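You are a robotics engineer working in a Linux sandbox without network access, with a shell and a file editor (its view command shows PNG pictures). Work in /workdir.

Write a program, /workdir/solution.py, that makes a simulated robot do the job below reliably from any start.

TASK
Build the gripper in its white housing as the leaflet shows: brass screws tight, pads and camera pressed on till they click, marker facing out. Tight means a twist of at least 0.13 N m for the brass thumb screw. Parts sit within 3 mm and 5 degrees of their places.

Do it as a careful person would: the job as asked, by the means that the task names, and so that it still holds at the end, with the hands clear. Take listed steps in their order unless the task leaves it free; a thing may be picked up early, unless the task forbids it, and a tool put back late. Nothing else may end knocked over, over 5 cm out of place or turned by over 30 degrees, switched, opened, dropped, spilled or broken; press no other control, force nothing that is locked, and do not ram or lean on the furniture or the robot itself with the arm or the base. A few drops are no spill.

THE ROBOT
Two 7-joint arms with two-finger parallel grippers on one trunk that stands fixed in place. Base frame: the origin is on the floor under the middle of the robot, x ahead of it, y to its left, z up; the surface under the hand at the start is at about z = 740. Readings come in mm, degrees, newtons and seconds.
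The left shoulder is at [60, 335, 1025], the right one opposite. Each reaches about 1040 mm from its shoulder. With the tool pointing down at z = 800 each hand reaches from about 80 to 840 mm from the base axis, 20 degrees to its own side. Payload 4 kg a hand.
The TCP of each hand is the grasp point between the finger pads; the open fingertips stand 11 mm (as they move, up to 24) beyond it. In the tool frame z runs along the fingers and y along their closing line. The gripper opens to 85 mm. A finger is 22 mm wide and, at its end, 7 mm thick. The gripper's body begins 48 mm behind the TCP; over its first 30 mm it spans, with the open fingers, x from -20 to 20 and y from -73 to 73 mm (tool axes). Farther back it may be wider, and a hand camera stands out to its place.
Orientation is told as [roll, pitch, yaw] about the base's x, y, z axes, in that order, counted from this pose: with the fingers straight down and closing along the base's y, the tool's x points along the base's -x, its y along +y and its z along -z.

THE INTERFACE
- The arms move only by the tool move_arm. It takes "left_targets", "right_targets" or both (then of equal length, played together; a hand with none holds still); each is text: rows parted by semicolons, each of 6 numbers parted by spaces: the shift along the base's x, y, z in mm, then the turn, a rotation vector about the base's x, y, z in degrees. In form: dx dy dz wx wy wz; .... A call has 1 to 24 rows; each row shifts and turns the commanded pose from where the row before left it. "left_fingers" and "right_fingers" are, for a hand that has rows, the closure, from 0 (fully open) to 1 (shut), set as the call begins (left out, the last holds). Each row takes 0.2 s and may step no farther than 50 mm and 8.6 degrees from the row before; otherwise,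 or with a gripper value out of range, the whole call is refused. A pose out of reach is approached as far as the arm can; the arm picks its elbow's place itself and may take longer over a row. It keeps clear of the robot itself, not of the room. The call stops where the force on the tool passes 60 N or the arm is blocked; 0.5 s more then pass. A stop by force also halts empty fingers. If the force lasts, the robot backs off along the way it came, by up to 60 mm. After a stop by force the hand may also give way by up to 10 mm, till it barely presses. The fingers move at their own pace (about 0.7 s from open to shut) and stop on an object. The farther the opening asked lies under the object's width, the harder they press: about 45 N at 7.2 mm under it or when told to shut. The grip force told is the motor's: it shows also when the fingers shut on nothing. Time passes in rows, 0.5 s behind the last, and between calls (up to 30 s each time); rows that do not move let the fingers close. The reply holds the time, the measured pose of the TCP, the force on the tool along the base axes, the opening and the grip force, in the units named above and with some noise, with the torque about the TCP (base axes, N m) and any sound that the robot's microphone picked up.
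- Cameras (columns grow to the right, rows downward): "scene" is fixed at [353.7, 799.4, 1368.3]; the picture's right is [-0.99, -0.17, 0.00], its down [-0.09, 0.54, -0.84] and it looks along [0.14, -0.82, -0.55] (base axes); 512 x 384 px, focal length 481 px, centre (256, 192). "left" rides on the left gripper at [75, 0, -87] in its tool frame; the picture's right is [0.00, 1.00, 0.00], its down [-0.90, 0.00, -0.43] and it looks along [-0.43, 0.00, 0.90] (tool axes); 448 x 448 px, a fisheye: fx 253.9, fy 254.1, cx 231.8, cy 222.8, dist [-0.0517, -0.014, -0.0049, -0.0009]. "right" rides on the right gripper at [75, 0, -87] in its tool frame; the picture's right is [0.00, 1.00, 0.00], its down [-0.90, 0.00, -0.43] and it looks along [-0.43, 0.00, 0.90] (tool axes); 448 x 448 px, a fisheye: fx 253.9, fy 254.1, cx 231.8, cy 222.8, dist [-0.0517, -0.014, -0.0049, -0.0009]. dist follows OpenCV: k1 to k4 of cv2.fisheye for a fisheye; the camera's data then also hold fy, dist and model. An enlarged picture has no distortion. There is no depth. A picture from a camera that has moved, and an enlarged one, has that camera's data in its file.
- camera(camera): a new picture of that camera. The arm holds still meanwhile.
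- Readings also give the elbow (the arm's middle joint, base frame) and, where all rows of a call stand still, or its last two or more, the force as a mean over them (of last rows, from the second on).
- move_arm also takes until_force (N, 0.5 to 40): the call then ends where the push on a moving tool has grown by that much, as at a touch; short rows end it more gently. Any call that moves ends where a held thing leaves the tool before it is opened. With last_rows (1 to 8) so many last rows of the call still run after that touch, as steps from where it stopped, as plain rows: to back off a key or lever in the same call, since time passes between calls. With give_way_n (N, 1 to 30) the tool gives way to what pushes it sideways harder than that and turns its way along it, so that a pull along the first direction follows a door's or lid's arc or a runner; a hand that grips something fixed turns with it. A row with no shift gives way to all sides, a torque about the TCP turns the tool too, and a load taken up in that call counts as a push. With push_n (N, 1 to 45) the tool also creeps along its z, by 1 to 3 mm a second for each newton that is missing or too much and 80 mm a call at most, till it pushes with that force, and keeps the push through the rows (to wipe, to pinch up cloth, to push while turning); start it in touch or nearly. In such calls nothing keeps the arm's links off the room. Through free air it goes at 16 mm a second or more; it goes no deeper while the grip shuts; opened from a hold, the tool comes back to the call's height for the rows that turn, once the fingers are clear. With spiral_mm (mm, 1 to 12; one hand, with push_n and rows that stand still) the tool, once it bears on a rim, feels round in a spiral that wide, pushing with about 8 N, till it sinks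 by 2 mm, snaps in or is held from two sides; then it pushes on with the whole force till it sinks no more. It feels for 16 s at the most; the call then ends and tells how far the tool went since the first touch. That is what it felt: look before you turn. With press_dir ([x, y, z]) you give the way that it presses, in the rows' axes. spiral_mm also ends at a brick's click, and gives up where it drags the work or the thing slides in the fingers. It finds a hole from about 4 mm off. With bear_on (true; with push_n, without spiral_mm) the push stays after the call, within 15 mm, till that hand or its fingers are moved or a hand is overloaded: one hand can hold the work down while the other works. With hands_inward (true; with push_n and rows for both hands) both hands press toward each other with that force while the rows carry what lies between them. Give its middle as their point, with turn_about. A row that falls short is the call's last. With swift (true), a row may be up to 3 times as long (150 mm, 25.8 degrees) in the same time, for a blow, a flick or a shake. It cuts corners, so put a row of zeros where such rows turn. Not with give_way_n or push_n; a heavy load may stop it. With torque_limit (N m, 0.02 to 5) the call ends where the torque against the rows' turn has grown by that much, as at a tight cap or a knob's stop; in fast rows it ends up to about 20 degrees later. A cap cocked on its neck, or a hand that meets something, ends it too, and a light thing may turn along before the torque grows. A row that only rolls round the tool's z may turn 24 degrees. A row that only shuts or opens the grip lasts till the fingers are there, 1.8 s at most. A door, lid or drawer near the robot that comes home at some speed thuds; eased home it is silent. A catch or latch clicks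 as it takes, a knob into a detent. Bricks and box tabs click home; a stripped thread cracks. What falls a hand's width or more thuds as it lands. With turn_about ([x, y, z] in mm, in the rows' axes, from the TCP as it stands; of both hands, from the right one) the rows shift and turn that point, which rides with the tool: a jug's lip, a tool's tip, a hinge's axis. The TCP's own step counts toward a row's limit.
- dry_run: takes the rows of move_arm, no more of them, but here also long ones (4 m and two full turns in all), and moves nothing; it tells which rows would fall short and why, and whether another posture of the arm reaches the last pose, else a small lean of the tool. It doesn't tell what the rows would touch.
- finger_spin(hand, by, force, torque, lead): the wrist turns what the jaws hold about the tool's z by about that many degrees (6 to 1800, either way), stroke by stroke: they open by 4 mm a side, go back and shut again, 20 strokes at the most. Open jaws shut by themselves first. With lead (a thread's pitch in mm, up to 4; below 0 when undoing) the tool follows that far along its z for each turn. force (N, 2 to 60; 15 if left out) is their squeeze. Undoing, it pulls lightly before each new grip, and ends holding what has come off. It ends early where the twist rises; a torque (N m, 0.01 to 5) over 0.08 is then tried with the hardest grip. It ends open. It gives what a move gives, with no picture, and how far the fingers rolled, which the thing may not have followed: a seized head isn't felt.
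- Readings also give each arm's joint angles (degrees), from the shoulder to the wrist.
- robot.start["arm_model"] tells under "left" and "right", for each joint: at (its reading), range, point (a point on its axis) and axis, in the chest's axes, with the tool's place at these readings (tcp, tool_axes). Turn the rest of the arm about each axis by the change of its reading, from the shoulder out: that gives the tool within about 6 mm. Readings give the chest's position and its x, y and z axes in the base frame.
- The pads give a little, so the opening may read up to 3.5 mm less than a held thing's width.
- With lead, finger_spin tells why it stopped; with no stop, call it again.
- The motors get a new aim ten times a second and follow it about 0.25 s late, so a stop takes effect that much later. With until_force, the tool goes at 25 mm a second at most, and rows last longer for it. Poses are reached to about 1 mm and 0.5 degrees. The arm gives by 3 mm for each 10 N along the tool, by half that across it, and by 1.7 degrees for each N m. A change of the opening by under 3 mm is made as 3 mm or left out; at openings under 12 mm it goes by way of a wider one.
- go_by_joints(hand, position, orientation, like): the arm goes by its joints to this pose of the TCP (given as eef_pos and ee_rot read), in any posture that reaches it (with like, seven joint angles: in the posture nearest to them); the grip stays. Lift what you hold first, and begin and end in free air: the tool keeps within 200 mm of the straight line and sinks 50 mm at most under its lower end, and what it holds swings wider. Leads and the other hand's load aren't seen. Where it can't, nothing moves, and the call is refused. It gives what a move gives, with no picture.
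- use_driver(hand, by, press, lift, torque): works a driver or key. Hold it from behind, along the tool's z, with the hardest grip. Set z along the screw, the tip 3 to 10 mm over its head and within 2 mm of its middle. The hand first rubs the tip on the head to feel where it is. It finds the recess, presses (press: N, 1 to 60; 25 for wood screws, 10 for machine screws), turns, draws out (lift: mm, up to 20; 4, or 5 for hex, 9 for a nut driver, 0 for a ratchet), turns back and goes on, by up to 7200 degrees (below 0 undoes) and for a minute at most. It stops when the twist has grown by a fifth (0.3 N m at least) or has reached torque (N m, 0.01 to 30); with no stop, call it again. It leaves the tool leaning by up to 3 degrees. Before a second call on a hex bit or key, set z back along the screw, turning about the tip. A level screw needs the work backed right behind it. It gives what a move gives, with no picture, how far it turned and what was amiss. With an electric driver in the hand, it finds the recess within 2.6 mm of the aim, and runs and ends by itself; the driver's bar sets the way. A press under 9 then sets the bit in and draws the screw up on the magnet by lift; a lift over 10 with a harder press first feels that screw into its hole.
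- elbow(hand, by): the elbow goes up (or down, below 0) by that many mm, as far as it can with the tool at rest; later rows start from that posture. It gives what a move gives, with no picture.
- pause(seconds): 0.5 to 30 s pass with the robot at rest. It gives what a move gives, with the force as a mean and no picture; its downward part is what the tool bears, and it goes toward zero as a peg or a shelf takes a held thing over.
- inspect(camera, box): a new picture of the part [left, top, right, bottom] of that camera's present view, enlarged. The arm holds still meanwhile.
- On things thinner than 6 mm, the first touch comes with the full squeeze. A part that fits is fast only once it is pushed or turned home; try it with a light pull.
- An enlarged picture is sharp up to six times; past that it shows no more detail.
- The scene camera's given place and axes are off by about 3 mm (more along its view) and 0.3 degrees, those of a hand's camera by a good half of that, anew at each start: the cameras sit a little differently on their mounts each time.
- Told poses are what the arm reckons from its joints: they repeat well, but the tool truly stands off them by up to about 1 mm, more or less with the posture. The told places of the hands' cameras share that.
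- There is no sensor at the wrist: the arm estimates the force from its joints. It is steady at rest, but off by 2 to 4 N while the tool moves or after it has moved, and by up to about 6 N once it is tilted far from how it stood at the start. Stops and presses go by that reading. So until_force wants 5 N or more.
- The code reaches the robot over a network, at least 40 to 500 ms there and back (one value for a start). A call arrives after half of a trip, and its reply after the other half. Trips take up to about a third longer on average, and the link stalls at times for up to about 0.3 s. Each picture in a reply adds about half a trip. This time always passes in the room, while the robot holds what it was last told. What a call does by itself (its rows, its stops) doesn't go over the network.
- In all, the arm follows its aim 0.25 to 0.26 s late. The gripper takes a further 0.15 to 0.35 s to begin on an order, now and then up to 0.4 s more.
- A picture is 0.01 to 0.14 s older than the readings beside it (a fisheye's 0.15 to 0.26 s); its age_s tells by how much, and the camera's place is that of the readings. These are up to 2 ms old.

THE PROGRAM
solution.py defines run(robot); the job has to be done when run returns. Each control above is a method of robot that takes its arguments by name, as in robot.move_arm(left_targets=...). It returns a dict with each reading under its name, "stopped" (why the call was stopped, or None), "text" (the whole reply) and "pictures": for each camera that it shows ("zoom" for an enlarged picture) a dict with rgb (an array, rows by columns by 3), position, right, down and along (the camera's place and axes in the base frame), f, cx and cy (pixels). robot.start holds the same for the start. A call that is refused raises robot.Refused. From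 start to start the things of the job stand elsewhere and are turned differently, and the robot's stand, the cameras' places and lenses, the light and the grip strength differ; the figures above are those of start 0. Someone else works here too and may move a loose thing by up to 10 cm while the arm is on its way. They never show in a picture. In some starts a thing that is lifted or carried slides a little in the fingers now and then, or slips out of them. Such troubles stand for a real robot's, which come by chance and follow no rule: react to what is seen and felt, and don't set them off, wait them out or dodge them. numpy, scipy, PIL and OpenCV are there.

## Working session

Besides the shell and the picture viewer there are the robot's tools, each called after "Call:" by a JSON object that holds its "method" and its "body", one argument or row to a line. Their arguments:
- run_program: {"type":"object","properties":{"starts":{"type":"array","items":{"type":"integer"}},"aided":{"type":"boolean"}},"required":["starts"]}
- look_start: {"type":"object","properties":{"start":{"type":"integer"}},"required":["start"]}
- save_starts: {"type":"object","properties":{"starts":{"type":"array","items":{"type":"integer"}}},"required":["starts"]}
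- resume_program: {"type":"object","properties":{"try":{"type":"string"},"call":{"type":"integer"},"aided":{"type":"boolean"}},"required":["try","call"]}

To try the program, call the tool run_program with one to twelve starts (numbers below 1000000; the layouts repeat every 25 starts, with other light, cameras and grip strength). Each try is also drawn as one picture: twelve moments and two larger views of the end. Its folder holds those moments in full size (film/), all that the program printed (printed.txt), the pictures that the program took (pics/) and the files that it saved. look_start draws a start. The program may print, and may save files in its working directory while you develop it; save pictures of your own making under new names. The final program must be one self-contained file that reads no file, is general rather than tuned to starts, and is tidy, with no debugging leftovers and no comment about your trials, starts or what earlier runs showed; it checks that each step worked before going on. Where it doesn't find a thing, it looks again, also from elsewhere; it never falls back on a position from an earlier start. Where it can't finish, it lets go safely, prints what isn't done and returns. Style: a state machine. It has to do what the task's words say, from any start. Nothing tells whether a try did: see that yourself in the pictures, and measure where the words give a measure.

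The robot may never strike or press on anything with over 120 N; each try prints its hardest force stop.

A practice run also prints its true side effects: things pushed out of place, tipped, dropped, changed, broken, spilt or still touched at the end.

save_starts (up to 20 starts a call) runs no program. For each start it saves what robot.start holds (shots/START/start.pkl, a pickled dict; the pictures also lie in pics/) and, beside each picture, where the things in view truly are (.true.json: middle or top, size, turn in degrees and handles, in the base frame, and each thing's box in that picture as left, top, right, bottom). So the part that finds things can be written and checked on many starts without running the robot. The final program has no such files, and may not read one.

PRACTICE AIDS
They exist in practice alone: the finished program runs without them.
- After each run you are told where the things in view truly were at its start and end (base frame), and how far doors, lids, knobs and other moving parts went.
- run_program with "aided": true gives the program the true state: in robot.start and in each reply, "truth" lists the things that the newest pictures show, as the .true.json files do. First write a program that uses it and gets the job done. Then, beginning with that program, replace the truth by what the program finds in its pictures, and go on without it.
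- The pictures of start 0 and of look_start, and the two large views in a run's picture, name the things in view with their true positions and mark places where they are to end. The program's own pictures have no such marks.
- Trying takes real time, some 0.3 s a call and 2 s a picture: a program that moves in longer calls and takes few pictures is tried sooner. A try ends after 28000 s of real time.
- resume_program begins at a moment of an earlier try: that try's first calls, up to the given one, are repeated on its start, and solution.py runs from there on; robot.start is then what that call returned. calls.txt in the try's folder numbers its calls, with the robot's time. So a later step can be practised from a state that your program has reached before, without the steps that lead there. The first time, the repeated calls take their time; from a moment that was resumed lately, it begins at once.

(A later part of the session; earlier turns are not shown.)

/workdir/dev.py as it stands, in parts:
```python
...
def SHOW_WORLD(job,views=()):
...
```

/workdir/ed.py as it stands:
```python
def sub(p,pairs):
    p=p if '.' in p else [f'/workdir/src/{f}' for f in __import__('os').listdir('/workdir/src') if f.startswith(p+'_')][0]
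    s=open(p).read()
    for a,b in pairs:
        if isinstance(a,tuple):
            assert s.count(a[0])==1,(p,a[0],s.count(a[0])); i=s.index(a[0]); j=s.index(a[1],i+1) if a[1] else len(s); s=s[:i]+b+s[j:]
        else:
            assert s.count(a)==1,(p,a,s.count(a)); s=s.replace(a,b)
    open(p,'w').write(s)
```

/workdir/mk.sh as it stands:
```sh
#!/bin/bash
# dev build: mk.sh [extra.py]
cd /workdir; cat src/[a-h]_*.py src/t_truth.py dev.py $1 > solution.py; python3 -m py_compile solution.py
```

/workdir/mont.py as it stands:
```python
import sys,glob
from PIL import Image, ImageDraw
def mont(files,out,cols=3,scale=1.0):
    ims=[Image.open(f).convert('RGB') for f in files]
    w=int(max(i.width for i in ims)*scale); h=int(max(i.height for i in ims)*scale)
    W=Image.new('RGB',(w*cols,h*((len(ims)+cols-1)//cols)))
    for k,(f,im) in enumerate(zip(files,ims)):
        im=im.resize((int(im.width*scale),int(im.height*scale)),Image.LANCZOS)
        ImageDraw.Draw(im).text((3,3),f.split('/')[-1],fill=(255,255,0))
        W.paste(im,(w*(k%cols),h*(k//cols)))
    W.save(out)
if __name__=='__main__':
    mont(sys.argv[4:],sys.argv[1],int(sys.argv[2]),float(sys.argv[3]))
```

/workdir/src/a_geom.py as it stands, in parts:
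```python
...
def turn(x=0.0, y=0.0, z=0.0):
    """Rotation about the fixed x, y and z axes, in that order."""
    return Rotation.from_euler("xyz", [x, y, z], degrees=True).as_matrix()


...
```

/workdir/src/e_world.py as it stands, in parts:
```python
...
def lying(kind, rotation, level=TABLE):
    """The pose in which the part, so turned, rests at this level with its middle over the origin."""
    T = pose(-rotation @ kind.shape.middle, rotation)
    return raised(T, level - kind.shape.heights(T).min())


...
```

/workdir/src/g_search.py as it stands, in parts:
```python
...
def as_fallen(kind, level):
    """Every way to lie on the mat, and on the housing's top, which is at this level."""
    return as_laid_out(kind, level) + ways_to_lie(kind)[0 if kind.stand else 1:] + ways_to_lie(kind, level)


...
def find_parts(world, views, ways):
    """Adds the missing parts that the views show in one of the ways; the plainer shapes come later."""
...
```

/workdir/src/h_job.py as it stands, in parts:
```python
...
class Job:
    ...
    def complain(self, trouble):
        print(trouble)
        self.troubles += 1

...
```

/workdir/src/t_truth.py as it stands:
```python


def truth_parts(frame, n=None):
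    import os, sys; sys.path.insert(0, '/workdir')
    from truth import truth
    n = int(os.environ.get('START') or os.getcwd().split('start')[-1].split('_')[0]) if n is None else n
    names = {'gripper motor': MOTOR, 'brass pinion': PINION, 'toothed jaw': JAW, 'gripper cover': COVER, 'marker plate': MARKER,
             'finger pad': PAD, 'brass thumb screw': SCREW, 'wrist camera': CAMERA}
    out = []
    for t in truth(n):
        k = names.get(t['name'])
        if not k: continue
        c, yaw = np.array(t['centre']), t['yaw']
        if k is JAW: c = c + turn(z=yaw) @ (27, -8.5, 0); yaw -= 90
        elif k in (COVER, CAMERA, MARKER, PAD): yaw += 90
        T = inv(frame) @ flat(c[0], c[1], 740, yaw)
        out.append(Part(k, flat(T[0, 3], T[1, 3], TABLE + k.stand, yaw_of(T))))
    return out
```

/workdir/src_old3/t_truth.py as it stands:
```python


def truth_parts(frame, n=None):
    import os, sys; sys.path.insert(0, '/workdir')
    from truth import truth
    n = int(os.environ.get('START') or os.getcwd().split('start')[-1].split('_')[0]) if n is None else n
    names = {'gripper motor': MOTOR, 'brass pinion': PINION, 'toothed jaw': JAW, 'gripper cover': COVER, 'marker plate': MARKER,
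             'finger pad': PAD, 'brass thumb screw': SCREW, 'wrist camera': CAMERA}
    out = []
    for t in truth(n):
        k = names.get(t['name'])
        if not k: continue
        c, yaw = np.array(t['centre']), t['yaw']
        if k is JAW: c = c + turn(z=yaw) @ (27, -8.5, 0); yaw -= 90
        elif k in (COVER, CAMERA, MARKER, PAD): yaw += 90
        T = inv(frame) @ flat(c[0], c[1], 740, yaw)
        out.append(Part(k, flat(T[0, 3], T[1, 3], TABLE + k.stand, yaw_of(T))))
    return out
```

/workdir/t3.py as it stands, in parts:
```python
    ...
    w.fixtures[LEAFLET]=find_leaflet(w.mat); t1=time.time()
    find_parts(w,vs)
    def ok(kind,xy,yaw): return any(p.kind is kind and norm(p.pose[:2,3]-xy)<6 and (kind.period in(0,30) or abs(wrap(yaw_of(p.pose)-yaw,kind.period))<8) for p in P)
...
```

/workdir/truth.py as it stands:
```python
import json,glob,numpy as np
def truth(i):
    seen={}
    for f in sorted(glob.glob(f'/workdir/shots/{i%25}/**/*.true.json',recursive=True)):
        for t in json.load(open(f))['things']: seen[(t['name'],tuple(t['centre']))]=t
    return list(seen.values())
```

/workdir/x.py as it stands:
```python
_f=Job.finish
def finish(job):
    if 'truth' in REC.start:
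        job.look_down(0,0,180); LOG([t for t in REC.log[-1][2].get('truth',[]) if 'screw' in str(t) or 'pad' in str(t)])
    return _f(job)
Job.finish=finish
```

View /workdir/my/m.png

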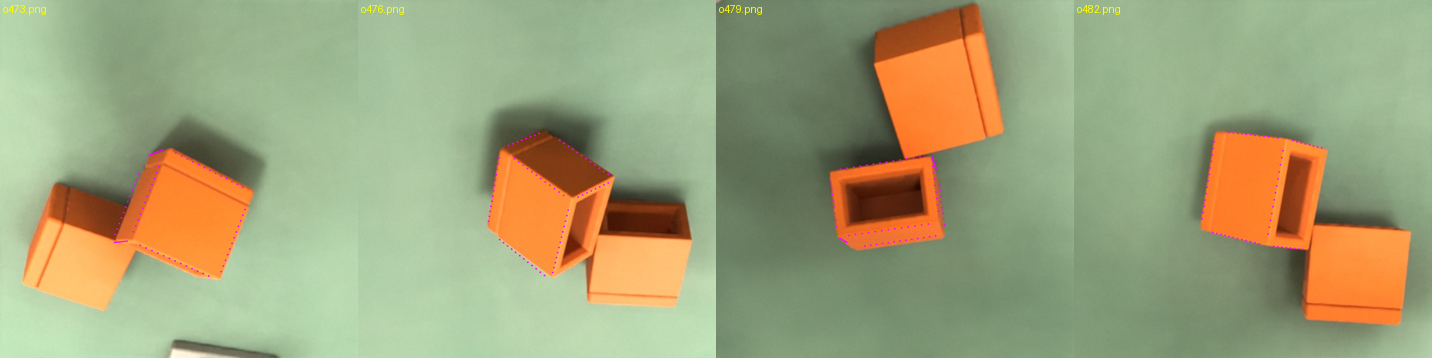

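```bash
cd /workdir; cat > /tmp/e1.py <<'EOF'
from ed import sub
sub('g',[(("def as_propped(","def find_parts("),
'''def as_propped(kind, level):
    """Those, and the ways to lean on something."""
    return as_fallen(kind, level) + [lying(kind, turn(y=tilt) @ turn(z=roll)) for tilt in (20, 45, 70, 110, 135, 160)
                                     for roll in np.arange(0, kind.period or 1, 90)]


''')])
sub('h',[(("        for ways in (as_fallen, as_propped):","""        self.complain(f"it is not clear"""),
'''        find_parts(world, views, as_propped)
        SHOW_WORLD(self, views)
        for found in world.parts[known:]:
            found.examined, found.failed = True, part.failed
        if part.kind in [found.kind for found in world.parts[known:]]:
            return self.choose
''')])
EOF
python3 /tmp/e1.py && ./mk.sh x.py; sed -i 's/find_parts(w,vs)/find_parts(w,vs,as_laid_out)/' t3.py; for r in 025_start2 026_start2 027_start11 028_start11; do echo $r; grep -B1 "   truth" runs/$r/log.txt | grep -E "truth|world|clear" | cut -c1-200 | sed 's/world.*|/world../' ; done
```

```text
025_start2
026_start2
027_start11
(177) world.. pin -261,138 (off 14) missing []
   truth [([404.0, 168.0, 750.0], 46.0, 0)] mine [(array([404., 169., 750.]), 0)]
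(240) world.. mar -137,-18 missing ['jaw']
   truth [([539.0, 112.0, 771.0], 111.0, 90), ([742.0, 125.0, 773.0], 96.0, 0)] mine [(array([743., 126., 773.]), 0)]
(258) world.. jaw -106,109 (off 36) tilt 90 missing []
   truth [([539.0, 112.0, 771.0], 111.0, 90), ([742.0, 125.0, 773.0], 96.0, 0)] mine [(array([743., 126., 773.]), 0), (array([540., 113., 771.]), 90)]
(303) world.. jaw 90,107 (off 17) tilt 90 missing []
   truth [([539.0, 112.0, 771.0], 111.0, 90), ([739.0, 168.0, 771.0], -47.0, 90)] mine [(array([540., 113., 771.]), 90), (array([739., 167., 772.]), 90)]
(430) world.. cov 67,-180 (off 11) missing []
   truth [([732.0, -149.0, 754.0], -93.0, 0)] mine [(array([ 733., -149.,  755.]), 0)]
(491) world.. scr -31,-291 (off 29) tilt 90 missing []
   truth [([714.0, -254.0, 753.0], 23.0, 0), ([634.0, -274.0, 749.0], -7.0, 90)] mine [(array([ 714., -254.,  753.]), 0), (array([ 634., -274.,  749.]), 90)]
(526) world.. scr -31,-291 (off 29) tilt 90 missing ['screw']
   truth [([714.0, -213.0, 753.0], -22.0, 180), ([634.0, -274.0, 749.0], -7.0, 90)] mine [(array([ 634., -274.,  749.]), 90)]
(544) world.. scr -31,-291 (off 29) tilt 90 missing ['screw']
   truth [([714.0, -213.0, 753.0], -22.0, 180), ([634.0, -274.0, 749.0], -7.0, 90)] mine [(array([ 634., -274.,  749.]), 90)]
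(562) world.. scr -31,-291 (off 29) tilt 90 missing ['screw']
   truth [([714.0, -213.0, 753.0], -22.0, 180), ([634.0, -274.0, 749.0], -7.0, 90)] mine [(array([ 634., -274.,  749.]), 90)]
(580) world.. scr -31,-291 (off 29) tilt 90 missing ['screw']
   truth [([714.0, -213.0, 753.0], -22.0, 180), ([634.0, -274.0, 749.0], -7.0, 90)] mine [(array([ 634., -274.,  749.]), 90)]
(598) world.. scr -31,-291 (off 29) tilt 90 missing ['screw']
   truth [([714.0, -213.0, 753.0], -22.0, 180), ([634.0, -274.0, 749.0], -7.0, 90)] mine [(array([ 634., -274.,  749.]), 90)]
(616) world.. scr -31,-291 (off 29) tilt 90 missing ['screw']
   truth [([714.0, -213.0, 753.0], -22.0, 180), ([634.0, -274.0, 749.0], -7.0, 90)] mine [(array([ 634., -274.,  749.]), 90)]
(634) world.. scr -31,-291 (off 29) tilt 90 missing ['screw']
   truth [([714.0, -213.0, 753.0], -22.0, 180), ([634.0, -274.0, 749.0], -7.0, 90)] mine [(array([ 634., -274.,  749.]), 90)]
(652) world.. scr -31,-291 (off 29) tilt 90 missing ['screw']
   truth [([714.0, -213.0, 753.0], -22.0, 180), ([634.0, -274.0, 749.0], -7.0, 90)] mine [(array([ 634., -274.,  749.]), 90)]
(670) world.. scr -31,-291 (off 29) tilt 90 missing ['screw']
   truth [([714.0, -213.0, 753.0], -22.0, 180), ([634.0, -274.0, 749.0], -7.0, 90)] mine [(array([ 634., -274.,  749.]), 90)]
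(688) world.. scr -31,-291 (off 29) tilt 90 missing ['screw']
   truth [([714.0, -213.0, 753.0], -22.0, 180), ([634.0, -274.0, 749.0], -7.0, 90)] mine [(array([ 634., -274.,  749.]), 90)]
(706) world.. scr -31,-291 (off 29) tilt 90 missing ['screw']
   truth [([714.0, -213.0, 753.0], -22.0, 180), ([634.0, -274.0, 749.0], -7.0, 90)] mine [(array([ 634., -274.,  749.]), 90)]
(724) world.. scr -31,-291 (off 29) tilt 90 missing ['screw']
   truth [([714.0, -213.0, 753.0], -22.0, 180), ([634.0, -274.0, 749.0], -7.0, 90)] mine [(array([ 634., -274.,  749.]), 90)]
(742) world.. scr -31,-291 (off 29) tilt 90 missing ['screw']
   truth [([714.0, -213.0, 753.0], -22.0, 180), ([634.0, -274.0, 749.0], -7.0, 90)] mine [(array([ 634., -274.,  749.]), 90)]
(760) world.. scr -31,-291 (off 29) tilt 90 missing ['screw']
   truth [([714.0, -213.0, 753.0], -22.0, 180), ([634.0, -274.0, 749.0], -7.0, 90)] mine [(array([ 634., -274.,  749.]), 90)]
(778) world.. scr -31,-291 (off 29) tilt 90 missing ['screw']
   truth [([714.0, -213.0, 753.0], -22.0, 180), ([634.0, -274.0, 749.0], -7.0, 90)] mine [(array([ 634., -274.,  749.]), 90)]
(796) world.. scr -31,-291 (off 29) tilt 90 missing ['screw']
   truth [([714.0, -213.0, 753.0], -22.0, 180), ([634.0, -274.0, 749.0], -7.0, 90)] mine [(array([ 634., -274.,  749.]), 90)]
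(814) world.. scr -31,-291 (off 29) tilt 90 missing ['screw']
   truth [([714.0, -213.0, 753.0], -22.0, 180), ([634.0, -274.0, 749.0], -7.0, 90)] mine [(array([ 634., -274.,  749.]), 90)]
(832) world.. scr -31,-291 (off 29) tilt 90 missing ['screw']
   truth [([714.0, -213.0, 753.0], -22.0, 180), ([634.0, -274.0, 749.0], -7.0, 90)] mine [(array([ 634., -274.,  749.]), 90)]
(850) world.. scr -31,-291 (off 29) tilt 90 missing ['screw']
   truth [([714.0, -213.0, 753.0], -22.0, 180), ([634.0, -274.0, 749.0], -7.0, 90)] mine [(array([ 634., -274.,  749.]), 90)]
(868) world.. scr -31,-291 (off 29) tilt 90 missing ['screw']
   truth [([714.0, -213.0, 753.0], -22.0, 180), ([634.0, -274.0, 749.0], -7.0, 90)] mine [(array([ 634., -274.,  749.]), 90)]
(886) world.. scr -31,-291 (off 29) tilt 90 missing ['screw']
   truth [([714.0, -213.0, 753.0], -22.0, 180), ([634.0, -274.0, 749.0], -7.0, 90)] mine [(array([ 634., -274.,  749.]), 90)]
(904) world.. scr -31,-291 (off 29) tilt 90 missing ['screw']
   truth [([714.0, -213.0, 753.0], -22.0, 180), ([634.0, -274.0, 749.0], -7.0, 90)] mine [(array([ 634., -274.,  749.]), 90)]
(922) world.. scr -31,-291 (off 29) tilt 90 missing ['screw']
   truth [([714.0, -213.0, 753.0], -22.0, 180), ([634.0, -274.0, 749.0], -7.0, 90)] mine [(array([ 634., -274.,  749.]), 90)]
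(940) world.. scr -31,-291 (off 29) tilt 90 missing ['screw']
   truth [([714.0, -213.0, 753.0], -22.0, 180), ([634.0, -274.0, 749.0], -7.0, 90)] mine [(array([ 634., -274.,  749.]), 90)]
(958) world.. scr -31,-291 (off 29) tilt 90 missing ['screw']
   truth [([714.0, -213.0, 753.0], -22.0, 180), ([634.0, -274.0, 749.0], -7.0, 90)] mine [(array([ 634., -274.,  749.]), 90)]
(976) world.. scr -31,-291 (off 29) tilt 90 missing ['screw']
   truth [([714.0, -213.0, 753.0], -22.0, 180), ([634.0, -274.0, 749.0], -7.0, 90)] mine [(array([ 634., -274.,  749.]), 90)]
(994) world.. scr -31,-291 (off 29) tilt 90 missing ['screw']
   truth [([714.0, -213.0, 753.0], -22.0, 180), ([634.0, -274.0, 749.0], -7.0, 90)] mine [(array([ 634., -274.,  749.]), 90)]
(1012) world.. scr -31,-291 (off 29) tilt 90 missing ['screw']
   truth [([714.0, -213.0, 753.0], -22.0, 180), ([634.0, -274.0, 749.0], -7.0, 90)] mine [(array([ 634., -274.,  749.]), 90)]
(1030) world.. scr -31,-291 (off 29) tilt 90 missing ['screw']
   truth [([714.0, -213.0, 753.0], -22.0, 180), ([634.0, -274.0, 749.0], -7.0, 90)] mine [(array([ 634., -274.,  749.]), 90)]
(1048) world.. scr -31,-291 (off 29) tilt 90 missing ['screw']
   truth [([714.0, -213.0, 753.0], -22.0, 180), ([634.0, -274.0, 749.0], -7.0, 90)] mine [(array([ 634., -274.,  749.]), 90)]
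(1066) world.. scr -31,-291 (off 29) tilt 90 missing ['screw']
   truth [([714.0, -213.0, 753.0], -22.0, 180), ([634.0, -274.0, 749.0], -7.0, 90)] mine [(array([ 634., -274.,  749.]), 90)]
(1084) world.. scr -31,-291 (off 29) tilt 90 missing ['screw']
   truth [([714.0, -213.0, 753.0], -22.0, 180), ([634.0, -274.0, 749.0], -7.0, 90)] mine [(array([ 634., -274.,  749.]), 90)]
(1102) world.. scr -31,-291 (off 29) tilt 90 missing ['screw']
   truth [([714.0, -213.0, 753.0], -22.0, 180), ([634.0, -274.0, 749.0], -7.0, 90)] mine [(array([ 634., -274.,  749.]), 90)]
(1120) world.. scr -31,-291 (off 29) tilt 90 missing ['screw']
   truth [([714.0, -213.0, 753.0], -22.0, 180), ([634.0, -274.0, 749.0], -7.0, 90)] mine [(array([ 634., -274.,  749.]), 90)]
(1138) world.. scr -31,-291 (off 29) tilt 90 missing ['screw']
   truth [([714.0, -213.0, 753.0], -22.0, 180), ([634.0, -274.0, 749.0], -7.0, 90)] mine [(array([ 634., -274.,  749.]), 90)]
(1156) world.. scr -31,-291 (off 29) tilt 90 missing ['screw']
   truth [([714.0, -213.0, 753.0], -22.0, 180), ([634.0, -274.0, 749.0], -7.0, 90)] mine [(array([ 634., -274.,  749.]), 90)]
(1174) world.. scr -31,-291 (off 29) tilt 90 missing ['screw']
   truth [([714.0, -213.0, 753.0], -22.0, 180), ([634.0, -274.0, 749.0], -7.0, 90)] mine [(array([ 634., -274.,  749.]), 90)]
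(1192) world.. scr -31,-291 (off 29) tilt 90 missing ['screw']
   truth [([714.0, -213.0, 753.0], -22.0, 180), ([634.0, -274.0, 749.0], -7.0, 90)] mine [(array([ 634., -274.,  749.]), 90)]
(1210) world.. scr -31,-291 (off 29) tilt 90 missing ['screw']
   truth [([714.0, -213.0, 753.0], -22.0, 180), ([634.0, -274.0, 749.0], -7.0, 90)] mine [(array([ 634., -274.,  749.]), 90)]
(1228) world.. scr -31,-291 (off 29) tilt 90 missing ['screw']
   truth [([714.0, -213.0, 753.0], -22.0, 180), ([634.0, -274.0, 749.0], -7.0, 90)] mine [(array([ 634., -274.,  749.]), 90)]
(1246) world.. scr -31,-291 (off 29) tilt 90 missing ['screw']
   truth [([714.0, -213.0, 753.0], -22.0, 180), ([634.0, -274.0, 749.0], -7.0, 90)] mine [(array([ 634., -274.,  749.]), 90)]
(1264) world.. scr -31,-291 (off 29) tilt 90 missing ['screw']
   truth [([714.0, -213.0, 753.0], -22.0, 180), ([634.0, -274.0, 749.0], -7.0, 90)] mine [(array([ 634., -274.,  749.]), 90)]
(1282) world.. scr -31,-291 (off 29) tilt 90 missing ['screw']
   truth [([714.0, -213.0, 753.0], -22.0, 180), ([634.0, -274.0, 749.0], -7.0, 90)] mine [(array([ 634., -274.,  749.]), 90)]
(1300) world.. scr -31,-291 (off 29) tilt 90 missing ['screw']
   truth [([714.0, -213.0, 753.0], -22.0, 180), ([634.0, -274.0, 749.0], -7.0, 90)] mine [(array([ 634., -274.,  749.]), 90)]
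(1318) world.. scr -31,-291 (off 29) tilt 90 missing ['screw']
   truth [([714.0, -213.0, 753.0], -22.0, 180), ([634.0, -274.0, 749.0], -7.0, 90)] mine [(array([ 634., -274.,  749.]), 90)]
(1336) world.. scr -31,-291 (off 29) tilt 90 missing ['screw']
   truth [([714.0, -213.0, 753.0], -22.0, 180), ([634.0, -274.0, 749.0], -7.0, 90)] mine [(array([ 634., -274.,  749.]), 90)]
(1354) world.. scr -31,-291 (off 29) tilt 90 missing ['screw']
   truth [([714.0, -213.0, 753.0], -22.0, 180), ([634.0, -274.0, 749.0], -7.0, 90)] mine [(array([ 634., -274.,  749.]), 90)]
(1372) world.. scr -31,-291 (off 29) tilt 90 missing ['screw']
   truth [([714.0, -213.0, 753.0], -22.0, 180), ([634.0, -274.0, 749.0], -7.0, 90)] mine [(array([ 634., -274.,  749.]), 90)]
(1390) world.. scr -31,-291 (off 29) tilt 90 missing ['screw']
   truth [([714.0, -213.0, 753.0], -22.0, 180), ([634.0, -274.0, 749.0], -7.0, 90)] mine [(array([ 634., -274.,  749.]), 90)]
(1408) world.. scr -31,-291 (off 29) tilt 90 missing ['screw']
   truth [([714.0, -213.0, 753.0], -22.0, 180), ([634.0, -274.0, 749.0], -7.0, 90)] mine [(array([ 634., -274.,  749.]), 90)]
(1426) world.. scr -31,-291 (off 29) tilt 90 missing ['screw']
   truth [([714.0, -213.0, 753.0], -22.0, 180), ([634.0, -274.0, 749.0], -7.0, 90)] mine [(array([ 634., -274.,  749.]), 90)]
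(1444) world.. scr -31,-291 (off 29) tilt 90 missing ['screw']
   truth [([714.0, -213.0, 753.0], -22.0, 180), ([634.0, -274.0, 749.0], -7.0, 90)] mine [(array([ 634., -274.,  749.]), 90)]
(1462) world.. scr -31,-291 (off 29) tilt 90 missing ['screw']
   truth [([714.0, -213.0, 753.0], -22.0, 180), ([634.0, -274.0, 749.0], -7.0, 90)] mine [(array([ 634., -274.,  749.]), 90)]
(1480) world.. scr -31,-291 (off 29) tilt 90 missing ['screw']
   truth [([714.0, -213.0, 753.0], -22.0, 180), ([634.0, -274.0, 749.0], -7.0, 90)] mine [(array([ 634., -274.,  749.]), 90)]
(1498) world.. scr -31,-291 (off 29) tilt 90 missing ['screw']
   truth [([714.0, -213.0, 753.0], -22.0, 180), ([634.0, -274.0, 749.0], -7.0, 90)] mine [(array([ 634., -274.,  749.]), 90)]
(1516) world.. scr -31,-291 (off 29) tilt 90 missing ['screw']
   truth [([714.0, -213.0, 753.0], -22.0, 180), ([634.0, -274.0, 749.0], -7.0, 90)] mine [(array([ 634., -274.,  749.]), 90)]
(1534) world.. scr -31,-291 (off 29) tilt 90 missing ['screw']
   truth [([714.0, -213.0, 753.0], -22.0, 180), ([634.0, -274.0, 749.0], -7.0, 90)] mine [(array([ 634., -274.,  749.]), 90)]
(1552) world.. scr -31,-291 (off 29) tilt 90 missing ['screw']
   truth [([714.0, -213.0, 753.0], -22.0, 180), ([634.0, -274.0, 749.0], -7.0, 90)] mine [(array([ 634., -274.,  749.]), 90)]
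(1570) world.. scr -31,-291 (off 29) tilt 90 missing ['screw']
   truth [([714.0, -213.0, 753.0], -22.0, 180), ([634.0, -274.0, 749.0], -7.0, 90)] mine [(array([ 634., -274.,  749.]), 90)]
(1588) world.. scr -31,-291 (off 29) tilt 90 missing ['screw']
   truth [([714.0, -213.0, 753.0], -22.0, 180), ([634.0, -274.0, 749.0], -7.0, 90)] mine [(array([ 634., -274.,  749.]), 90)]
(1606) world.. scr -31,-291 (off 29) tilt 90 missing ['screw']
   truth [([714.0, -213.0, 753.0], -22.0, 180), ([634.0, -274.0, 749.0], -7.0, 90)] mine [(array([ 634., -274.,  749.]), 90)]
(1624) world.. scr -31,-291 (off 29) tilt 90 missing ['screw']
   truth [([714.0, -213.0, 753.0], -22.0, 180), ([634.0, -274.0, 749.0], -7.0, 90)] mine [(array([ 634., -274.,  749.]), 90)]
(1642) world.. scr -31,-291 (off 29) tilt 90 missing ['screw']
   truth [([714.0, -213.0, 753.0], -22.0, 180), ([634.0, -274.0, 749.0], -7.0, 90)] mine [(array([ 634., -274.,  749.]), 90)]
(1660) world.. scr -31,-291 (off 29) tilt 90 missing ['screw']
   truth [([714.0, -213.0, 753.0], -22.0, 180), ([634.0, -274.0, 749.0], -7.0, 90)] mine [(array([ 634., -274.,  749.]), 90)]
(1678) world.. scr -31,-291 (off 29) tilt 90 missing ['screw']
   truth [([714.0, -213.0, 753.0], -22.0, 180), ([634.0, -274.0, 749.0], -7.0, 90)] mine [(array([ 634., -274.,  749.]), 90)]
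(1696) world.. scr -31,-291 (off 29) tilt 90 missing ['screw']
   truth [([714.0, -213.0, 753.0], -22.0, 180), ([634.0, -274.0, 749.0], -7.0, 90)] mine [(array([ 634., -274.,  749.]), 90)]
(1714) world.. scr -31,-291 (off 29) tilt 90 missing ['screw']
   truth [([714.0, -213.0, 753.0], -22.0, 180), ([634.0, -274.0, 749.0], -7.0, 90)] mine [(array([ 634., -274.,  749.]), 90)]
(1732) world.. scr -31,-291 (off 29) tilt 90 missing ['screw']
   truth [([714.0, -213.0, 753.0], -22.0, 180), ([634.0, -274.0, 749.0], -7.0, 90)] mine [(array([ 634., -274.,  749.]), 90)]
(1750) world.. scr -31,-291 (off 29) tilt 90 missing ['screw']
   truth [([714.0, -213.0, 753.0], -22.0, 180), ([634.0, -274.0, 749.0], -7.0, 90)] mine [(array([ 634., -274.,  749.]), 90)]
(1768) world.. scr -31,-291 (off 29) tilt 90 missing ['screw']
   truth [([714.0, -213.0, 753.0], -22.0, 180), ([634.0, -274.0, 749.0], -7.0, 90)] mine [(array([ 634., -274.,  749.]), 90)]
(1786) world.. scr -31,-291 (off 29) tilt 90 missing ['screw']
   truth [([714.0, -213.0, 753.0], -22.0, 180), ([634.0, -274.0, 749.0], -7.0, 90)] mine [(array([ 634., -274.,  749.]), 90)]
(1804) world.. scr -31,-291 (off 29) tilt 90 missing ['screw']
   truth [([714.0, -213.0, 753.0], -22.0, 180), ([634.0, -274.0, 749.0], -7.0, 90)] mine [(array([ 634., -274.,  749.]), 90)]
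(1822) world.. scr -31,-291 (off 29) tilt 90 missing ['screw']
   truth [([714.0, -213.0, 753.0], -22.0, 180), ([634.0, -274.0, 749.0], -7.0, 90)] mine [(array([ 634., -274.,  749.]), 90)]
(1840) world.. scr -31,-291 (off 29) tilt 90 missing ['screw']
   truth [([714.0, -213.0, 753.0], -22.0, 180), ([634.0, -274.0, 749.0], -7.0, 90)] mine [(array([ 634., -274.,  749.]), 90)]
< truncated lines 164-713 >
...749.]), 90)]
(6808) world.. scr -31,-291 (off 29) tilt 90 missing ['screw']
   truth [([714.0, -213.0, 753.0], -22.0, 180), ([634.0, -274.0, 749.0], -7.0, 90)] mine [(array([ 634., -274.,  749.]), 90)]
(6826) world.. scr -31,-291 (off 29) tilt 90 missing ['screw']
   truth [([714.0, -213.0, 753.0], -22.0, 180), ([634.0, -274.0, 749.0], -7.0, 90)] mine [(array([ 634., -274.,  749.]), 90)]
(6844) world.. scr -31,-291 (off 29) tilt 90 missing ['screw']
   truth [([714.0, -213.0, 753.0], -22.0, 180), ([634.0, -274.0, 749.0], -7.0, 90)] mine [(array([ 634., -274.,  749.]), 90)]
(6862) world.. scr -31,-291 (off 29) tilt 90 missing ['screw']
   truth [([714.0, -213.0, 753.0], -22.0, 180), ([634.0, -274.0, 749.0], -7.0, 90)] mine [(array([ 634., -274.,  749.]), 90)]
(6880) world.. scr -31,-291 (off 29) tilt 90 missing ['screw']
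   truth [([714.0, -213.0, 753.0], -22.0, 180), ([634.0, -274.0, 749.0], -7.0, 90)] mine [(array([ 634., -274.,  749.]), 90)]
(6898) world.. scr -31,-291 (off 29) tilt 90 missing ['screw']
   truth [([714.0, -213.0, 753.0], -22.0, 180), ([634.0, -274.0, 749.0], -7.0, 90)] mine [(array([ 634., -274.,  749.]), 90)]
(6916) world.. scr -31,-291 (off 29) tilt 90 missing ['screw']
   truth [([714.0, -213.0, 753.0], -22.0, 180), ([634.0, -274.0, 749.0], -7.0, 90)] mine [(array([ 634., -274.,  749.]), 90)]
(6934) world.. scr -31,-291 (off 29) tilt 90 missing ['screw']
   truth [([714.0, -213.0, 753.0], -22.0, 180), ([634.0, -274.0, 749.0], -7.0, 90)] mine [(array([ 634., -274.,  749.]), 90)]
(6952) world.. scr -31,-291 (off 29) tilt 90 missing ['screw']
   truth [([714.0, -213.0, 753.0], -22.0, 180), ([634.0, -274.0, 749.0], -7.0, 90)] mine [(array([ 634., -274.,  749.]), 90)]
(6970) world.. scr -31,-291 (off 29) tilt 90 missing ['screw']
   truth [([714.0, -213.0, 753.0], -22.0, 180), ([634.0, -274.0, 749.0], -7.0, 90)] mine [(array([ 634., -274.,  749.]), 90)]
(6988) world.. scr -31,-291 (off 29) tilt 90 missing ['screw']
   truth [([714.0, -213.0, 753.0], -22.0, 180), ([634.0, -274.0, 749.0], -7.0, 90)] mine [(array([ 634., -274.,  749.]), 90)]
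(7006) world.. scr -31,-291 (off 29) tilt 90 missing ['screw']
   truth [([714.0, -213.0, 753.0], -22.0, 180), ([634.0, -274.0, 749.0], -7.0, 90)] mine [(array([ 634., -274.,  749.]), 90)]
(7024) world.. scr -31,-291 (off 29) tilt 90 missing ['screw']
   truth [([714.0, -213.0, 753.0], -22.0, 180), ([634.0, -274.0, 749.0], -7.0, 90)] mine [(array([ 634., -274.,  749.]), 90)]
(7042) world.. scr -31,-291 (off 29) tilt 90 missing ['screw']
   truth [([714.0, -213.0, 753.0], -22.0, 180), ([634.0, -274.0, 749.0], -7.0, 90)] mine [(array([ 634., -274.,  749.]), 90)]
(7060) world.. scr -31,-291 (off 29) tilt 90 missing ['screw']
   truth [([714.0, -213.0, 753.0], -22.0, 180), ([634.0, -274.0, 749.0], -7.0, 90)] mine [(array([ 634., -274.,  749.]), 90)]
(7078) world.. scr -31,-291 (off 29) tilt 90 missing ['screw']
   truth [([714.0, -213.0, 753.0], -22.0, 180), ([634.0, -274.0, 749.0], -7.0, 90)] mine [(array([ 634., -274.,  749.]), 90)]
(7096) world.. scr -31,-291 (off 29) tilt 90 missing ['screw']
   truth [([714.0, -213.0, 753.0], -22.0, 180), ([634.0, -274.0, 749.0], -7.0, 90)] mine [(array([ 634., -274.,  749.]), 90)]
(7114) world.. scr -31,-291 (off 29) tilt 90 missing ['screw']
   truth [([714.0, -213.0, 753.0], -22.0, 180), ([634.0, -274.0, 749.0], -7.0, 90)] mine [(array([ 634., -274.,  749.]), 90)]
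(7132) world.. scr -31,-291 (off 29) tilt 90 missing ['screw']
   truth [([714.0, -213.0, 753.0], -22.0, 180), ([634.0, -274.0, 749.0], -7.0, 90)] mine [(array([ 634., -274.,  749.]), 90)]
(7150) world.. scr -31,-291 (off 29) tilt 90 missing ['screw']
   truth [([714.0, -213.0, 753.0], -22.0, 180), ([634.0, -274.0, 749.0], -7.0, 90)] mine [(array([ 634., -274.,  749.]), 90)]
(7168) world.. scr -31,-291 (off 29) tilt 90 missing ['screw']
   truth [([714.0, -213.0, 753.0], -22.0, 180), ([634.0, -274.0, 749.0], -7.0, 90)] mine [(array([ 634., -274.,  749.]), 90)]
(7186) world.. scr -31,-291 (off 29) tilt 90 missing ['screw']
   truth [([714.0, -213.0, 753.0], -22.0, 180), ([634.0, -274.0, 749.0], -7.0, 90)] mine [(array([ 634., -274.,  749.]), 90)]
(7204) world.. scr -31,-291 (off 29) tilt 90 missing ['screw']
   truth [([714.0, -213.0, 753.0], -22.0, 180), ([634.0, -274.0, 749.0], -7.0, 90)] mine [(array([ 634., -274.,  749.]), 90)]
(7222) world.. scr -31,-291 (off 29) tilt 90 missing ['screw']
   truth [([714.0, -213.0, 753.0], -22.0, 180), ([634.0, -274.0, 749.0], -7.0, 90)] mine [(array([ 634., -274.,  749.]), 90)]
(7240) world.. scr -31,-291 (off 29) tilt 90 missing ['screw']
   truth [([714.0, -213.0, 753.0], -22.0, 180), ([634.0, -274.0, 749.0], -7.0, 90)] mine [(array([ 634., -274.,  749.]), 90)]
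(7258) world.. scr -31,-291 (off 29) tilt 90 missing ['screw']
   truth [([714.0, -213.0, 753.0], -22.0, 180), ([634.0, -274.0, 749.0], -7.0, 90)] mine [(array([ 634., -274.,  749.]), 90)]
(7276) world.. scr -31,-291 (off 29) tilt 90 missing ['screw']
   truth [([714.0, -213.0, 753.0], -22.0, 180), ([634.0, -274.0, 749.0], -7.0, 90)] mine [(array([ 634., -274.,  749.]), 90)]
(7294) world.. scr -31,-291 (off 29) tilt 90 missing ['screw']
   truth [([714.0, -213.0, 753.0], -22.0, 180), ([634.0, -274.0, 749.0], -7.0, 90)] mine [(array([ 634., -274.,  749.]), 90)]
(7312) world.. scr -31,-291 (off 29) tilt 90 missing ['screw']
   truth [([714.0, -213.0, 753.0], -22.0, 180), ([634.0, -274.0, 749.0], -7.0, 90)] mine [(array([ 634., -274.,  749.]), 90)]
(7330) world.. scr -31,-291 (off 29) tilt 90 missing ['screw']
   truth [([714.0, -213.0, 753.0], -22.0, 180), ([634.0, -274.0, 749.0], -7.0, 90)] mine [(array([ 634., -274.,  749.]), 90)]
(7348) world.. scr -31,-291 (off 29) tilt 90 missing ['screw']
   truth [([714.0, -213.0, 753.0], -22.0, 180), ([634.0, -274.0, 749.0], -7.0, 90)] mine [(array([ 634., -274.,  749.]), 90)]
(7366) world.. scr -31,-291 (off 29) tilt 90 missing ['screw']
   truth [([714.0, -213.0, 753.0], -22.0, 180), ([634.0, -274.0, 749.0], -7.0, 90)] mine [(array([ 634., -274.,  749.]), 90)]
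(7384) world.. scr -31,-291 (off 29) tilt 90 missing ['screw']
   truth [([714.0, -213.0, 753.0], -22.0, 180), ([634.0, -274.0, 749.0], -7.0, 90)] mine [(array([ 634., -274.,  749.]), 90)]
(7402) world.. scr -31,-291 (off 29) tilt 90 missing ['screw']
   truth [([714.0, -213.0, 753.0], -22.0, 180), ([634.0, -274.0, 749.0], -7.0, 90)] mine [(array([ 634., -274.,  749.]), 90)]
(7420) world.. scr -31,-291 (off 29) tilt 90 missing ['screw']
   truth [([714.0, -213.0, 753.0], -22.0, 180), ([634.0, -274.0, 749.0], -7.0, 90)] mine [(array([ 634., -274.,  749.]), 90)]
(7438) world.. scr -31,-291 (off 29) tilt 90 missing ['screw']
   truth [([714.0, -213.0, 753.0], -22.0, 180), ([634.0, -274.0, 749.0], -7.0, 90)] mine [(array([ 634., -274.,  749.]), 90)]
(7456) world.. scr -31,-291 (off 29) tilt 90 missing ['screw']
   truth [([714.0, -213.0, 753.0], -22.0, 180), ([634.0, -274.0, 749.0], -7.0, 90)] mine [(array([ 634., -274.,  749.]), 90)]
(7474) world.. scr -31,-291 (off 29) tilt 90 missing ['screw']
   truth [([714.0, -213.0, 753.0], -22.0, 180), ([634.0, -274.0, 749.0], -7.0, 90)] mine [(array([ 634., -274.,  749.]), 90)]
(7492) world.. scr -31,-291 (off 29) tilt 90 missing ['screw']
   truth [([714.0, -213.0, 753.0], -22.0, 180), ([634.0, -274.0, 749.0], -7.0, 90)] mine [(array([ 634., -274.,  749.]), 90)]
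(7510) world.. scr -31,-291 (off 29) tilt 90 missing ['screw']
   truth [([714.0, -213.0, 753.0], -22.0, 180), ([634.0, -274.0, 749.0], -7.0, 90)] mine [(array([ 634., -274.,  749.]), 90)]
(7528) world.. scr -31,-291 (off 29) tilt 90 missing ['screw']
   truth [([714.0, -213.0, 753.0], -22.0, 180), ([634.0, -274.0, 749.0], -7.0, 90)] mine [(array([ 634., -274.,  749.]), 90)]
(7546) world.. scr -31,-291 (off 29) tilt 90 missing ['screw']
   truth [([714.0, -213.0, 753.0], -22.0, 180), ([634.0, -274.0, 749.0], -7.0, 90)] mine [(array([ 634., -274.,  749.]), 90)]
(7564) world.. scr -31,-291 (off 29) tilt 90 missing ['screw']
   truth [([714.0, -213.0, 753.0], -22.0, 180), ([634.0, -274.0, 749.0], -7.0, 90)] mine [(array([ 634., -274.,  749.]), 90)]
(7582) world.. scr -31,-291 (off 29) tilt 90 missing ['screw']
   truth [([714.0, -213.0, 753.0], -22.0, 180), ([634.0, -274.0, 749.0], -7.0, 90)] mine [(array([ 634., -274.,  749.]), 90)]
(7600) world.. scr -31,-291 (off 29) tilt 90 missing ['screw']
   truth [([714.0, -213.0, 753.0], -22.0, 180), ([634.0, -274.0, 749.0], -7.0, 90)] mine [(array([ 634., -274.,  749.]), 90)]
(7618) world.. scr -31,-291 (off 29) tilt 90 missing ['screw']
   truth [([714.0, -213.0, 753.0], -22.0, 180), ([634.0, -274.0, 749.0], -7.0, 90)] mine [(array([ 634., -274.,  749.]), 90)]
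(7636) world.. scr -31,-291 (off 29) tilt 90 missing ['screw']
   truth [([714.0, -213.0, 753.0], -22.0, 180), ([634.0, -274.0, 749.0], -7.0, 90)] mine [(array([ 634., -274.,  749.]), 90)]
(7654) world.. scr -31,-291 (off 29) tilt 90 missing ['screw']
   truth [([714.0, -213.0, 753.0], -22.0, 180), ([634.0, -274.0, 749.0], -7.0, 90)] mine [(array([ 634., -274.,  749.]), 90)]
(7672) world.. scr -31,-291 (off 29) tilt 90 missing ['screw']
   truth [([714.0, -213.0, 753.0], -22.0, 180), ([634.0, -274.0, 749.0], -7.0, 90)] mine [(array([ 634., -274.,  749.]), 90)]
(7690) world.. scr -31,-291 (off 29) tilt 90 missing ['screw']
   truth [([714.0, -213.0, 753.0], -22.0, 180), ([634.0, -274.0, 749.0], -7.0, 90)] mine [(array([ 634., -274.,  749.]), 90)]
(7708) world.. scr -31,-291 (off 29) tilt 90 missing ['screw']
   truth [([714.0, -213.0, 753.0], -22.0, 180), ([634.0, -274.0, 749.0], -7.0, 90)] mine [(array([ 634., -274.,  749.]), 90)]
(7726) world.. scr -31,-291 (off 29) tilt 90 missing ['screw']
   truth [([714.0, -213.0, 753.0], -22.0, 180), ([634.0, -274.0, 749.0], -7.0, 90)] mine [(array([ 634., -274.,  749.]), 90)]
(7744) world.. scr -31,-291 (off 29) tilt 90 missing ['screw']
   truth [([714.0, -213.0, 753.0], -22.0, 180), ([634.0, -274.0, 749.0], -7.0, 90)] mine [(array([ 634., -274.,  749.]), 90)]
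(7762) world.. scr -31,-291 (off 29) tilt 90 missing ['screw']
   truth [([714.0, -213.0, 753.0], -22.0, 180), ([634.0, -274.0, 749.0], -7.0, 90)] mine [(array([ 634., -274.,  749.]), 90)]
(7780) world.. scr -31,-291 (off 29) tilt 90 missing ['screw']
   truth [([714.0, -213.0, 753.0], -22.0, 180), ([634.0, -274.0, 749.0], -7.0, 90)] mine [(array([ 634., -274.,  749.]), 90)]
(7798) world.. scr -31,-291 (off 29) tilt 90 missing ['screw']
   truth [([714.0, -213.0, 753.0], -22.0, 180), ([634.0, -274.0, 749.0], -7.0, 90)] mine [(array([ 634., -274.,  749.]), 90)]
(7816) world.. scr -31,-291 (off 29) tilt 90 missing ['screw']
   truth [([714.0, -213.0, 753.0], -22.0, 180), ([634.0, -274.0, 749.0], -7.0, 90)] mine [(array([ 634., -274.,  749.]), 90)]
(7834) world.. scr -31,-291 (off 29) tilt 90 missing ['screw']
   truth [([714.0, -213.0, 753.0], -22.0, 180), ([634.0, -274.0, 749.0], -7.0, 90)] mine [(array([ 634., -274.,  749.]), 90)]
(7852) world.. scr -31,-291 (off 29) tilt 90 missing ['screw']
   truth [([714.0, -213.0, 753.0], -22.0, 180), ([634.0, -274.0, 749.0], -7.0, 90)] mine [(array([ 634., -274.,  749.]), 90)]
(7870) world.. scr -31,-291 (off 29) tilt 90 missing ['screw']
   truth [([714.0, -213.0, 753.0], -22.0, 180), ([634.0, -274.0, 749.0], -7.0, 90)] mine [(array([ 634., -274.,  749.]), 90)]
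(7890) world.. scr -31,-291 (off 29) tilt 90 missing ['screw']
   truth [([714.0, -213.0, 753.0], -22.0, 180), ([634.0, -274.0, 749.0], -7.0, 90)] mine [(array([ 634., -274.,  749.]), 90)]
(7908) world.. scr -31,-291 (off 29) tilt 90 missing ['screw']
   truth [([714.0, -213.0, 753.0], -22.0, 180), ([634.0, -274.0, 749.0], -7.0, 90)] mine [(array([ 634., -274.,  749.]), 90)]
(7926) world.. scr -31,-291 (off 29) tilt 90 missing ['screw']
   truth [([714.0, -213.0, 753.0], -22.0, 180), ([634.0, -274.0, 749.0], -7.0, 90)] mine [(array([ 634., -274.,  749.]), 90)]
(7944) world.. scr -31,-291 (off 29) tilt 90 missing ['screw']
   truth [([714.0, -213.0, 753.0], -22.0, 180), ([634.0, -274.0, 749.0], -7.0, 90)] mine [(array([ 634., -274.,  749.]), 90)]
(7962) world.. scr -31,-291 (off 29) tilt 90 missing ['screw']
   truth [([714.0, -213.0, 753.0], -22.0, 180), ([634.0, -274.0, 749.0], -7.0, 90)] mine [(array([ 634., -274.,  749.]), 90)]
(7980) world.. scr -31,-291 (off 29) tilt 90 missing ['screw']
   truth [([714.0, -213.0, 753.0], -22.0, 180), ([634.0, -274.0, 749.0], -7.0, 90)] mine [(array([ 634., -274.,  749.]), 90)]
(7998) world.. scr -31,-291 (off 29) tilt 90 missing ['screw']
   truth [([714.0, -213.0, 753.0], -22.0, 180), ([634.0, -274.0, 749.0], -7.0, 90)] mine [(array([ 634., -274.,  749.]), 90)]
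(8016) world.. scr -31,-291 (off 29) tilt 90 missing ['screw']
   truth [([714.0, -213.0, 753.0], -22.0, 180), ([634.0, -274.0, 749.0], -7.0, 90)] mine [(array([ 634., -274.,  749.]), 90)]
(8034) world.. scr -31,-291 (off 29) tilt 90 missing ['screw']
   truth [([714.0, -213.0, 753.0], -22.0, 180), ([634.0, -274.0, 749.0], -7.0, 90)] mine [(array([ 634., -274.,  749.]), 90)]
(8052) world.. scr -31,-291 (off 29) tilt 90 missing ['screw']
   truth [([714.0, -213.0, 753.0], -22.0, 180), ([634.0, -274.0, 749.0], -7.0, 90)] mine [(array([ 634., -274.,  749.]), 90)]
(8070) world.. scr -31,-291 (off 29) tilt 90 missing ['screw']
   truth [([714.0, -213.0, 753.0], -22.0, 180), ([634.0, -274.0, 749.0], -7.0, 90)] mine [(array([ 634., -274.,  749.]), 90)]
(8088) world.. scr -31,-291 (off 29) tilt 90 missing ['screw']
   truth [([714.0, -213.0, 753.0], -22.0, 180), ([634.0, -274.0, 749.0], -7.0, 90)] mine [(array([ 634., -274.,  749.]), 90)]
(8106) world.. scr -31,-291 (off 29) tilt 90 missing ['screw']
   truth [([714.0, -213.0, 753.0], -22.0, 180), ([634.0, -274.0, 749.0], -7.0, 90)] mine [(array([ 634., -274.,  749.]), 90)]
028_start11
(280) world.. scr -81,-360 (off 82) tilt 65 missing []
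   truth [([714.0, -254.0, 753.0], 23.0, 0), ([587.0, -319.0, 747.0], 57.0, 65)] mine [(array([ 714., -254.,  753.]), 0), (array([ 587., -318.,  748.]), 65)]
(315) world.. scr 83,-250 (off 49) tilt 90 missing []
   truth [([755.0, -231.0, 749.0], -153.0, 90), ([587.0, -319.0, 747.0], 57.0, 65)] mine [(array([ 587., -318.,  748.]), 65), (array([ 755., -231.,  749.]), 90)]
(430) world.. scr -211,34 (off 350) tilt 65 missing []
   truth [([449.0, 54.0, 747.0], 171.0, 65), ([665.0, -42.0, 826.0], -23.0, 0)] mine [(array([449.,  54., 748.]), 65)]
(545) world.. pad -184,47 (off 107) tilt 90 missing []
   truth [([485.0, 88.0, 747.0], -88.0, 90), ([594.0, 39.0, 751.0], -127.0, 0)] mine [(array([594.,  39., 752.]), 0), (array([485.,  88., 749.]), 90)]
(582) world.. pad -72,29 (off 20) missing []
   truth [([485.0, 88.0, 747.0], -88.0, 90), ([593.0, 59.0, 751.0], -46.0, 180)] mine [(array([485.,  87., 748.]), 90), (array([593.,  59., 751.]), 0)]
(652) world.. pad -215,-2 (off 144) missing []
   truth [] mine [(array([485.,  88., 749.]), 90), (array([451.,  29., 752.]), 0)]
```

```bash
cd /workdir; ls -la runs/027_start11/*.pkl | awk '{print $5,$9}'; export WAYS=as_propped; f(){ python3 t5.py "$@" 2>&1 | awk '/^[0-9]/{n=0} n++<3 || / s$/' | cut -c1-150; }; f 028_start11 268 SCREW 271,274,277,280 306,309,312,315;  f 027_start11 246 JAW 249,252,255,258; f 027_start11 514 SCREW 517,520,523,526
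```

```text
271,274,277,280
   0.71 0.31 [ -81.17 -359.69  -76.45] 64.99 77.36 True True
   0.66 0.31 [ -81.1  -359.78  -76.6 ] 64.95 29.88 False True
   19.9 s
306,309,312,315
   0.73 0.86 [  83.33 -250.    -69.95] 90.03 114.8 True True
   0.67 0.87 [  83.33 -250.15  -69.82] 89.54 -152.36 False True
   18.8 s
Traceback (most recent call last):
  File "/workdir/t5.py", line 9, in <module>
    job=off.snap(g,run,int(sys.argv[2])); W=job.world
Traceback (most recent call last):
  File "/workdir/t5.py", line 9, in <module>
    job=off.snap(g,run,int(sys.argv[2])); W=job.worldls: cannot access 'runs/027_start11/*.pkl': No such file or directory
```

```bash
cd /workdir; sed -i "1s/.*/RESUME=('029_start11',468,'examine'); CANDS=False; SEED=3; LEAN=(45,60); MAXT=10; WATCHDOG=1700/; 2s/.*/DROPS={'camera':1,'marker plate':1}/" x2.py; ./mk.sh x2.py; head -3 x2.py
```

```text
RESUME=('029_start11',468,'examine'); CANDS=False; SEED=3; LEAN=(45,60); MAXT=10; WATCHDOG=1700
DROPS={'camera':1,'marker plate':1}
Hand.twisted=False
```

Call:
{"method": "resume_program", "body": {
  "try": "029_start11",
  "call": 468,
  "aided": true
}}

```text
start 11: the program ran to its end; ended at 1754 s after 398 calls; force stops 0; side effects: none; picture: runs/030_start11/film.png
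truly, at the start (base frame, mm): gripper motor middle [705.0, 191.0, 764.0], turned -99.0 degrees; brass pinion middle [408.0, 181.0, 750.0], turned 6.0 degrees; toothed jaw middle [611.0, 132.0, 773.0], turned -129.0 degrees; toothed jaw middle [742.0, 125.0, 773.0], turned 96.0 degrees; gripper cover middle [726.0, -140.0, 754.0], turned -95.0 degrees; marker plate middle [528.0, 12.0, 774.0], turned -109.0 degrees; finger pad middle [549.0, 160.0, 751.0], turned -151.0 degrees; finger pad middle [594.0, 39.0, 751.0], turned -127.0 degrees; brass thumb screw middle [714.0, -254.0, 753.0], turned 23.0 degrees; brass thumb screw middle [608.0, -251.0, 753.0], turned -146.0 degrees; wrist camera middle [704.0, 303.0, 753.0], turned -156.0 degrees; white home button middle [555.0, 405.0, 747.0], turned -90.0 degrees; cover screw holder middle [635.0, -150.0, 747.0], turned -90.0 degrees; marker plate holder middle [528.0, 12.0, 747.0], turned -109.0 degrees; black grip button middle [555.0, 465.0, 747.0], turned -90.0 degrees; marker tile middle [625.0, 435.0, 747.0], turned -78.0 degrees
truly, at the end (base frame, mm): gripper motor middle [665.0, 30.0, 800.0], turned -180.0 degrees; brass pinion middle [665.0, 30.0, 818.0], turned 1.0 degrees; toothed jaw middle [674.0, 21.0, 841.0], turned -90.0 degrees; toothed jaw middle [657.0, 38.0, 841.0], turned 90.0 degrees; gripper cover middle [665.0, 31.0, 821.0], turned -90.0 degrees; marker plate middle [629.0, 30.0, 814.0], turned -90.0 degrees; finger pad middle [666.0, 66.0, 867.0], turned -90.0 degrees; brass thumb screw middle [665.0, 102.0, 826.0], turned -3.0 degrees; brass thumb screw middle [665.0, -42.0, 826.0], turned -131.0 degrees; wrist camera middle [709.0, 30.0, 819.0], turned -90.0 degrees; blue camera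 body middle [417.0, -560.0, 761.0], turned -80.0 degrees; black ring light middle [520.0, -437.0, 747.0], turned -90.0 degrees; camera lens middle [415.0, -633.0, 758.0], turned -90.0 degrees; red lens filter middle [415.0, -700.0, 746.0], turned -90.0 degrees; red stop mushroom middle [625.0, 515.0, 754.0], turned -90.0 degrees; marker tile middle [625.0, 435.0, 747.0], turned -78.0 degrees
(681) test: let go
(758) test: let go
(788) the marker plate has been moved
(866) real 955 s, cpu 395 s
```

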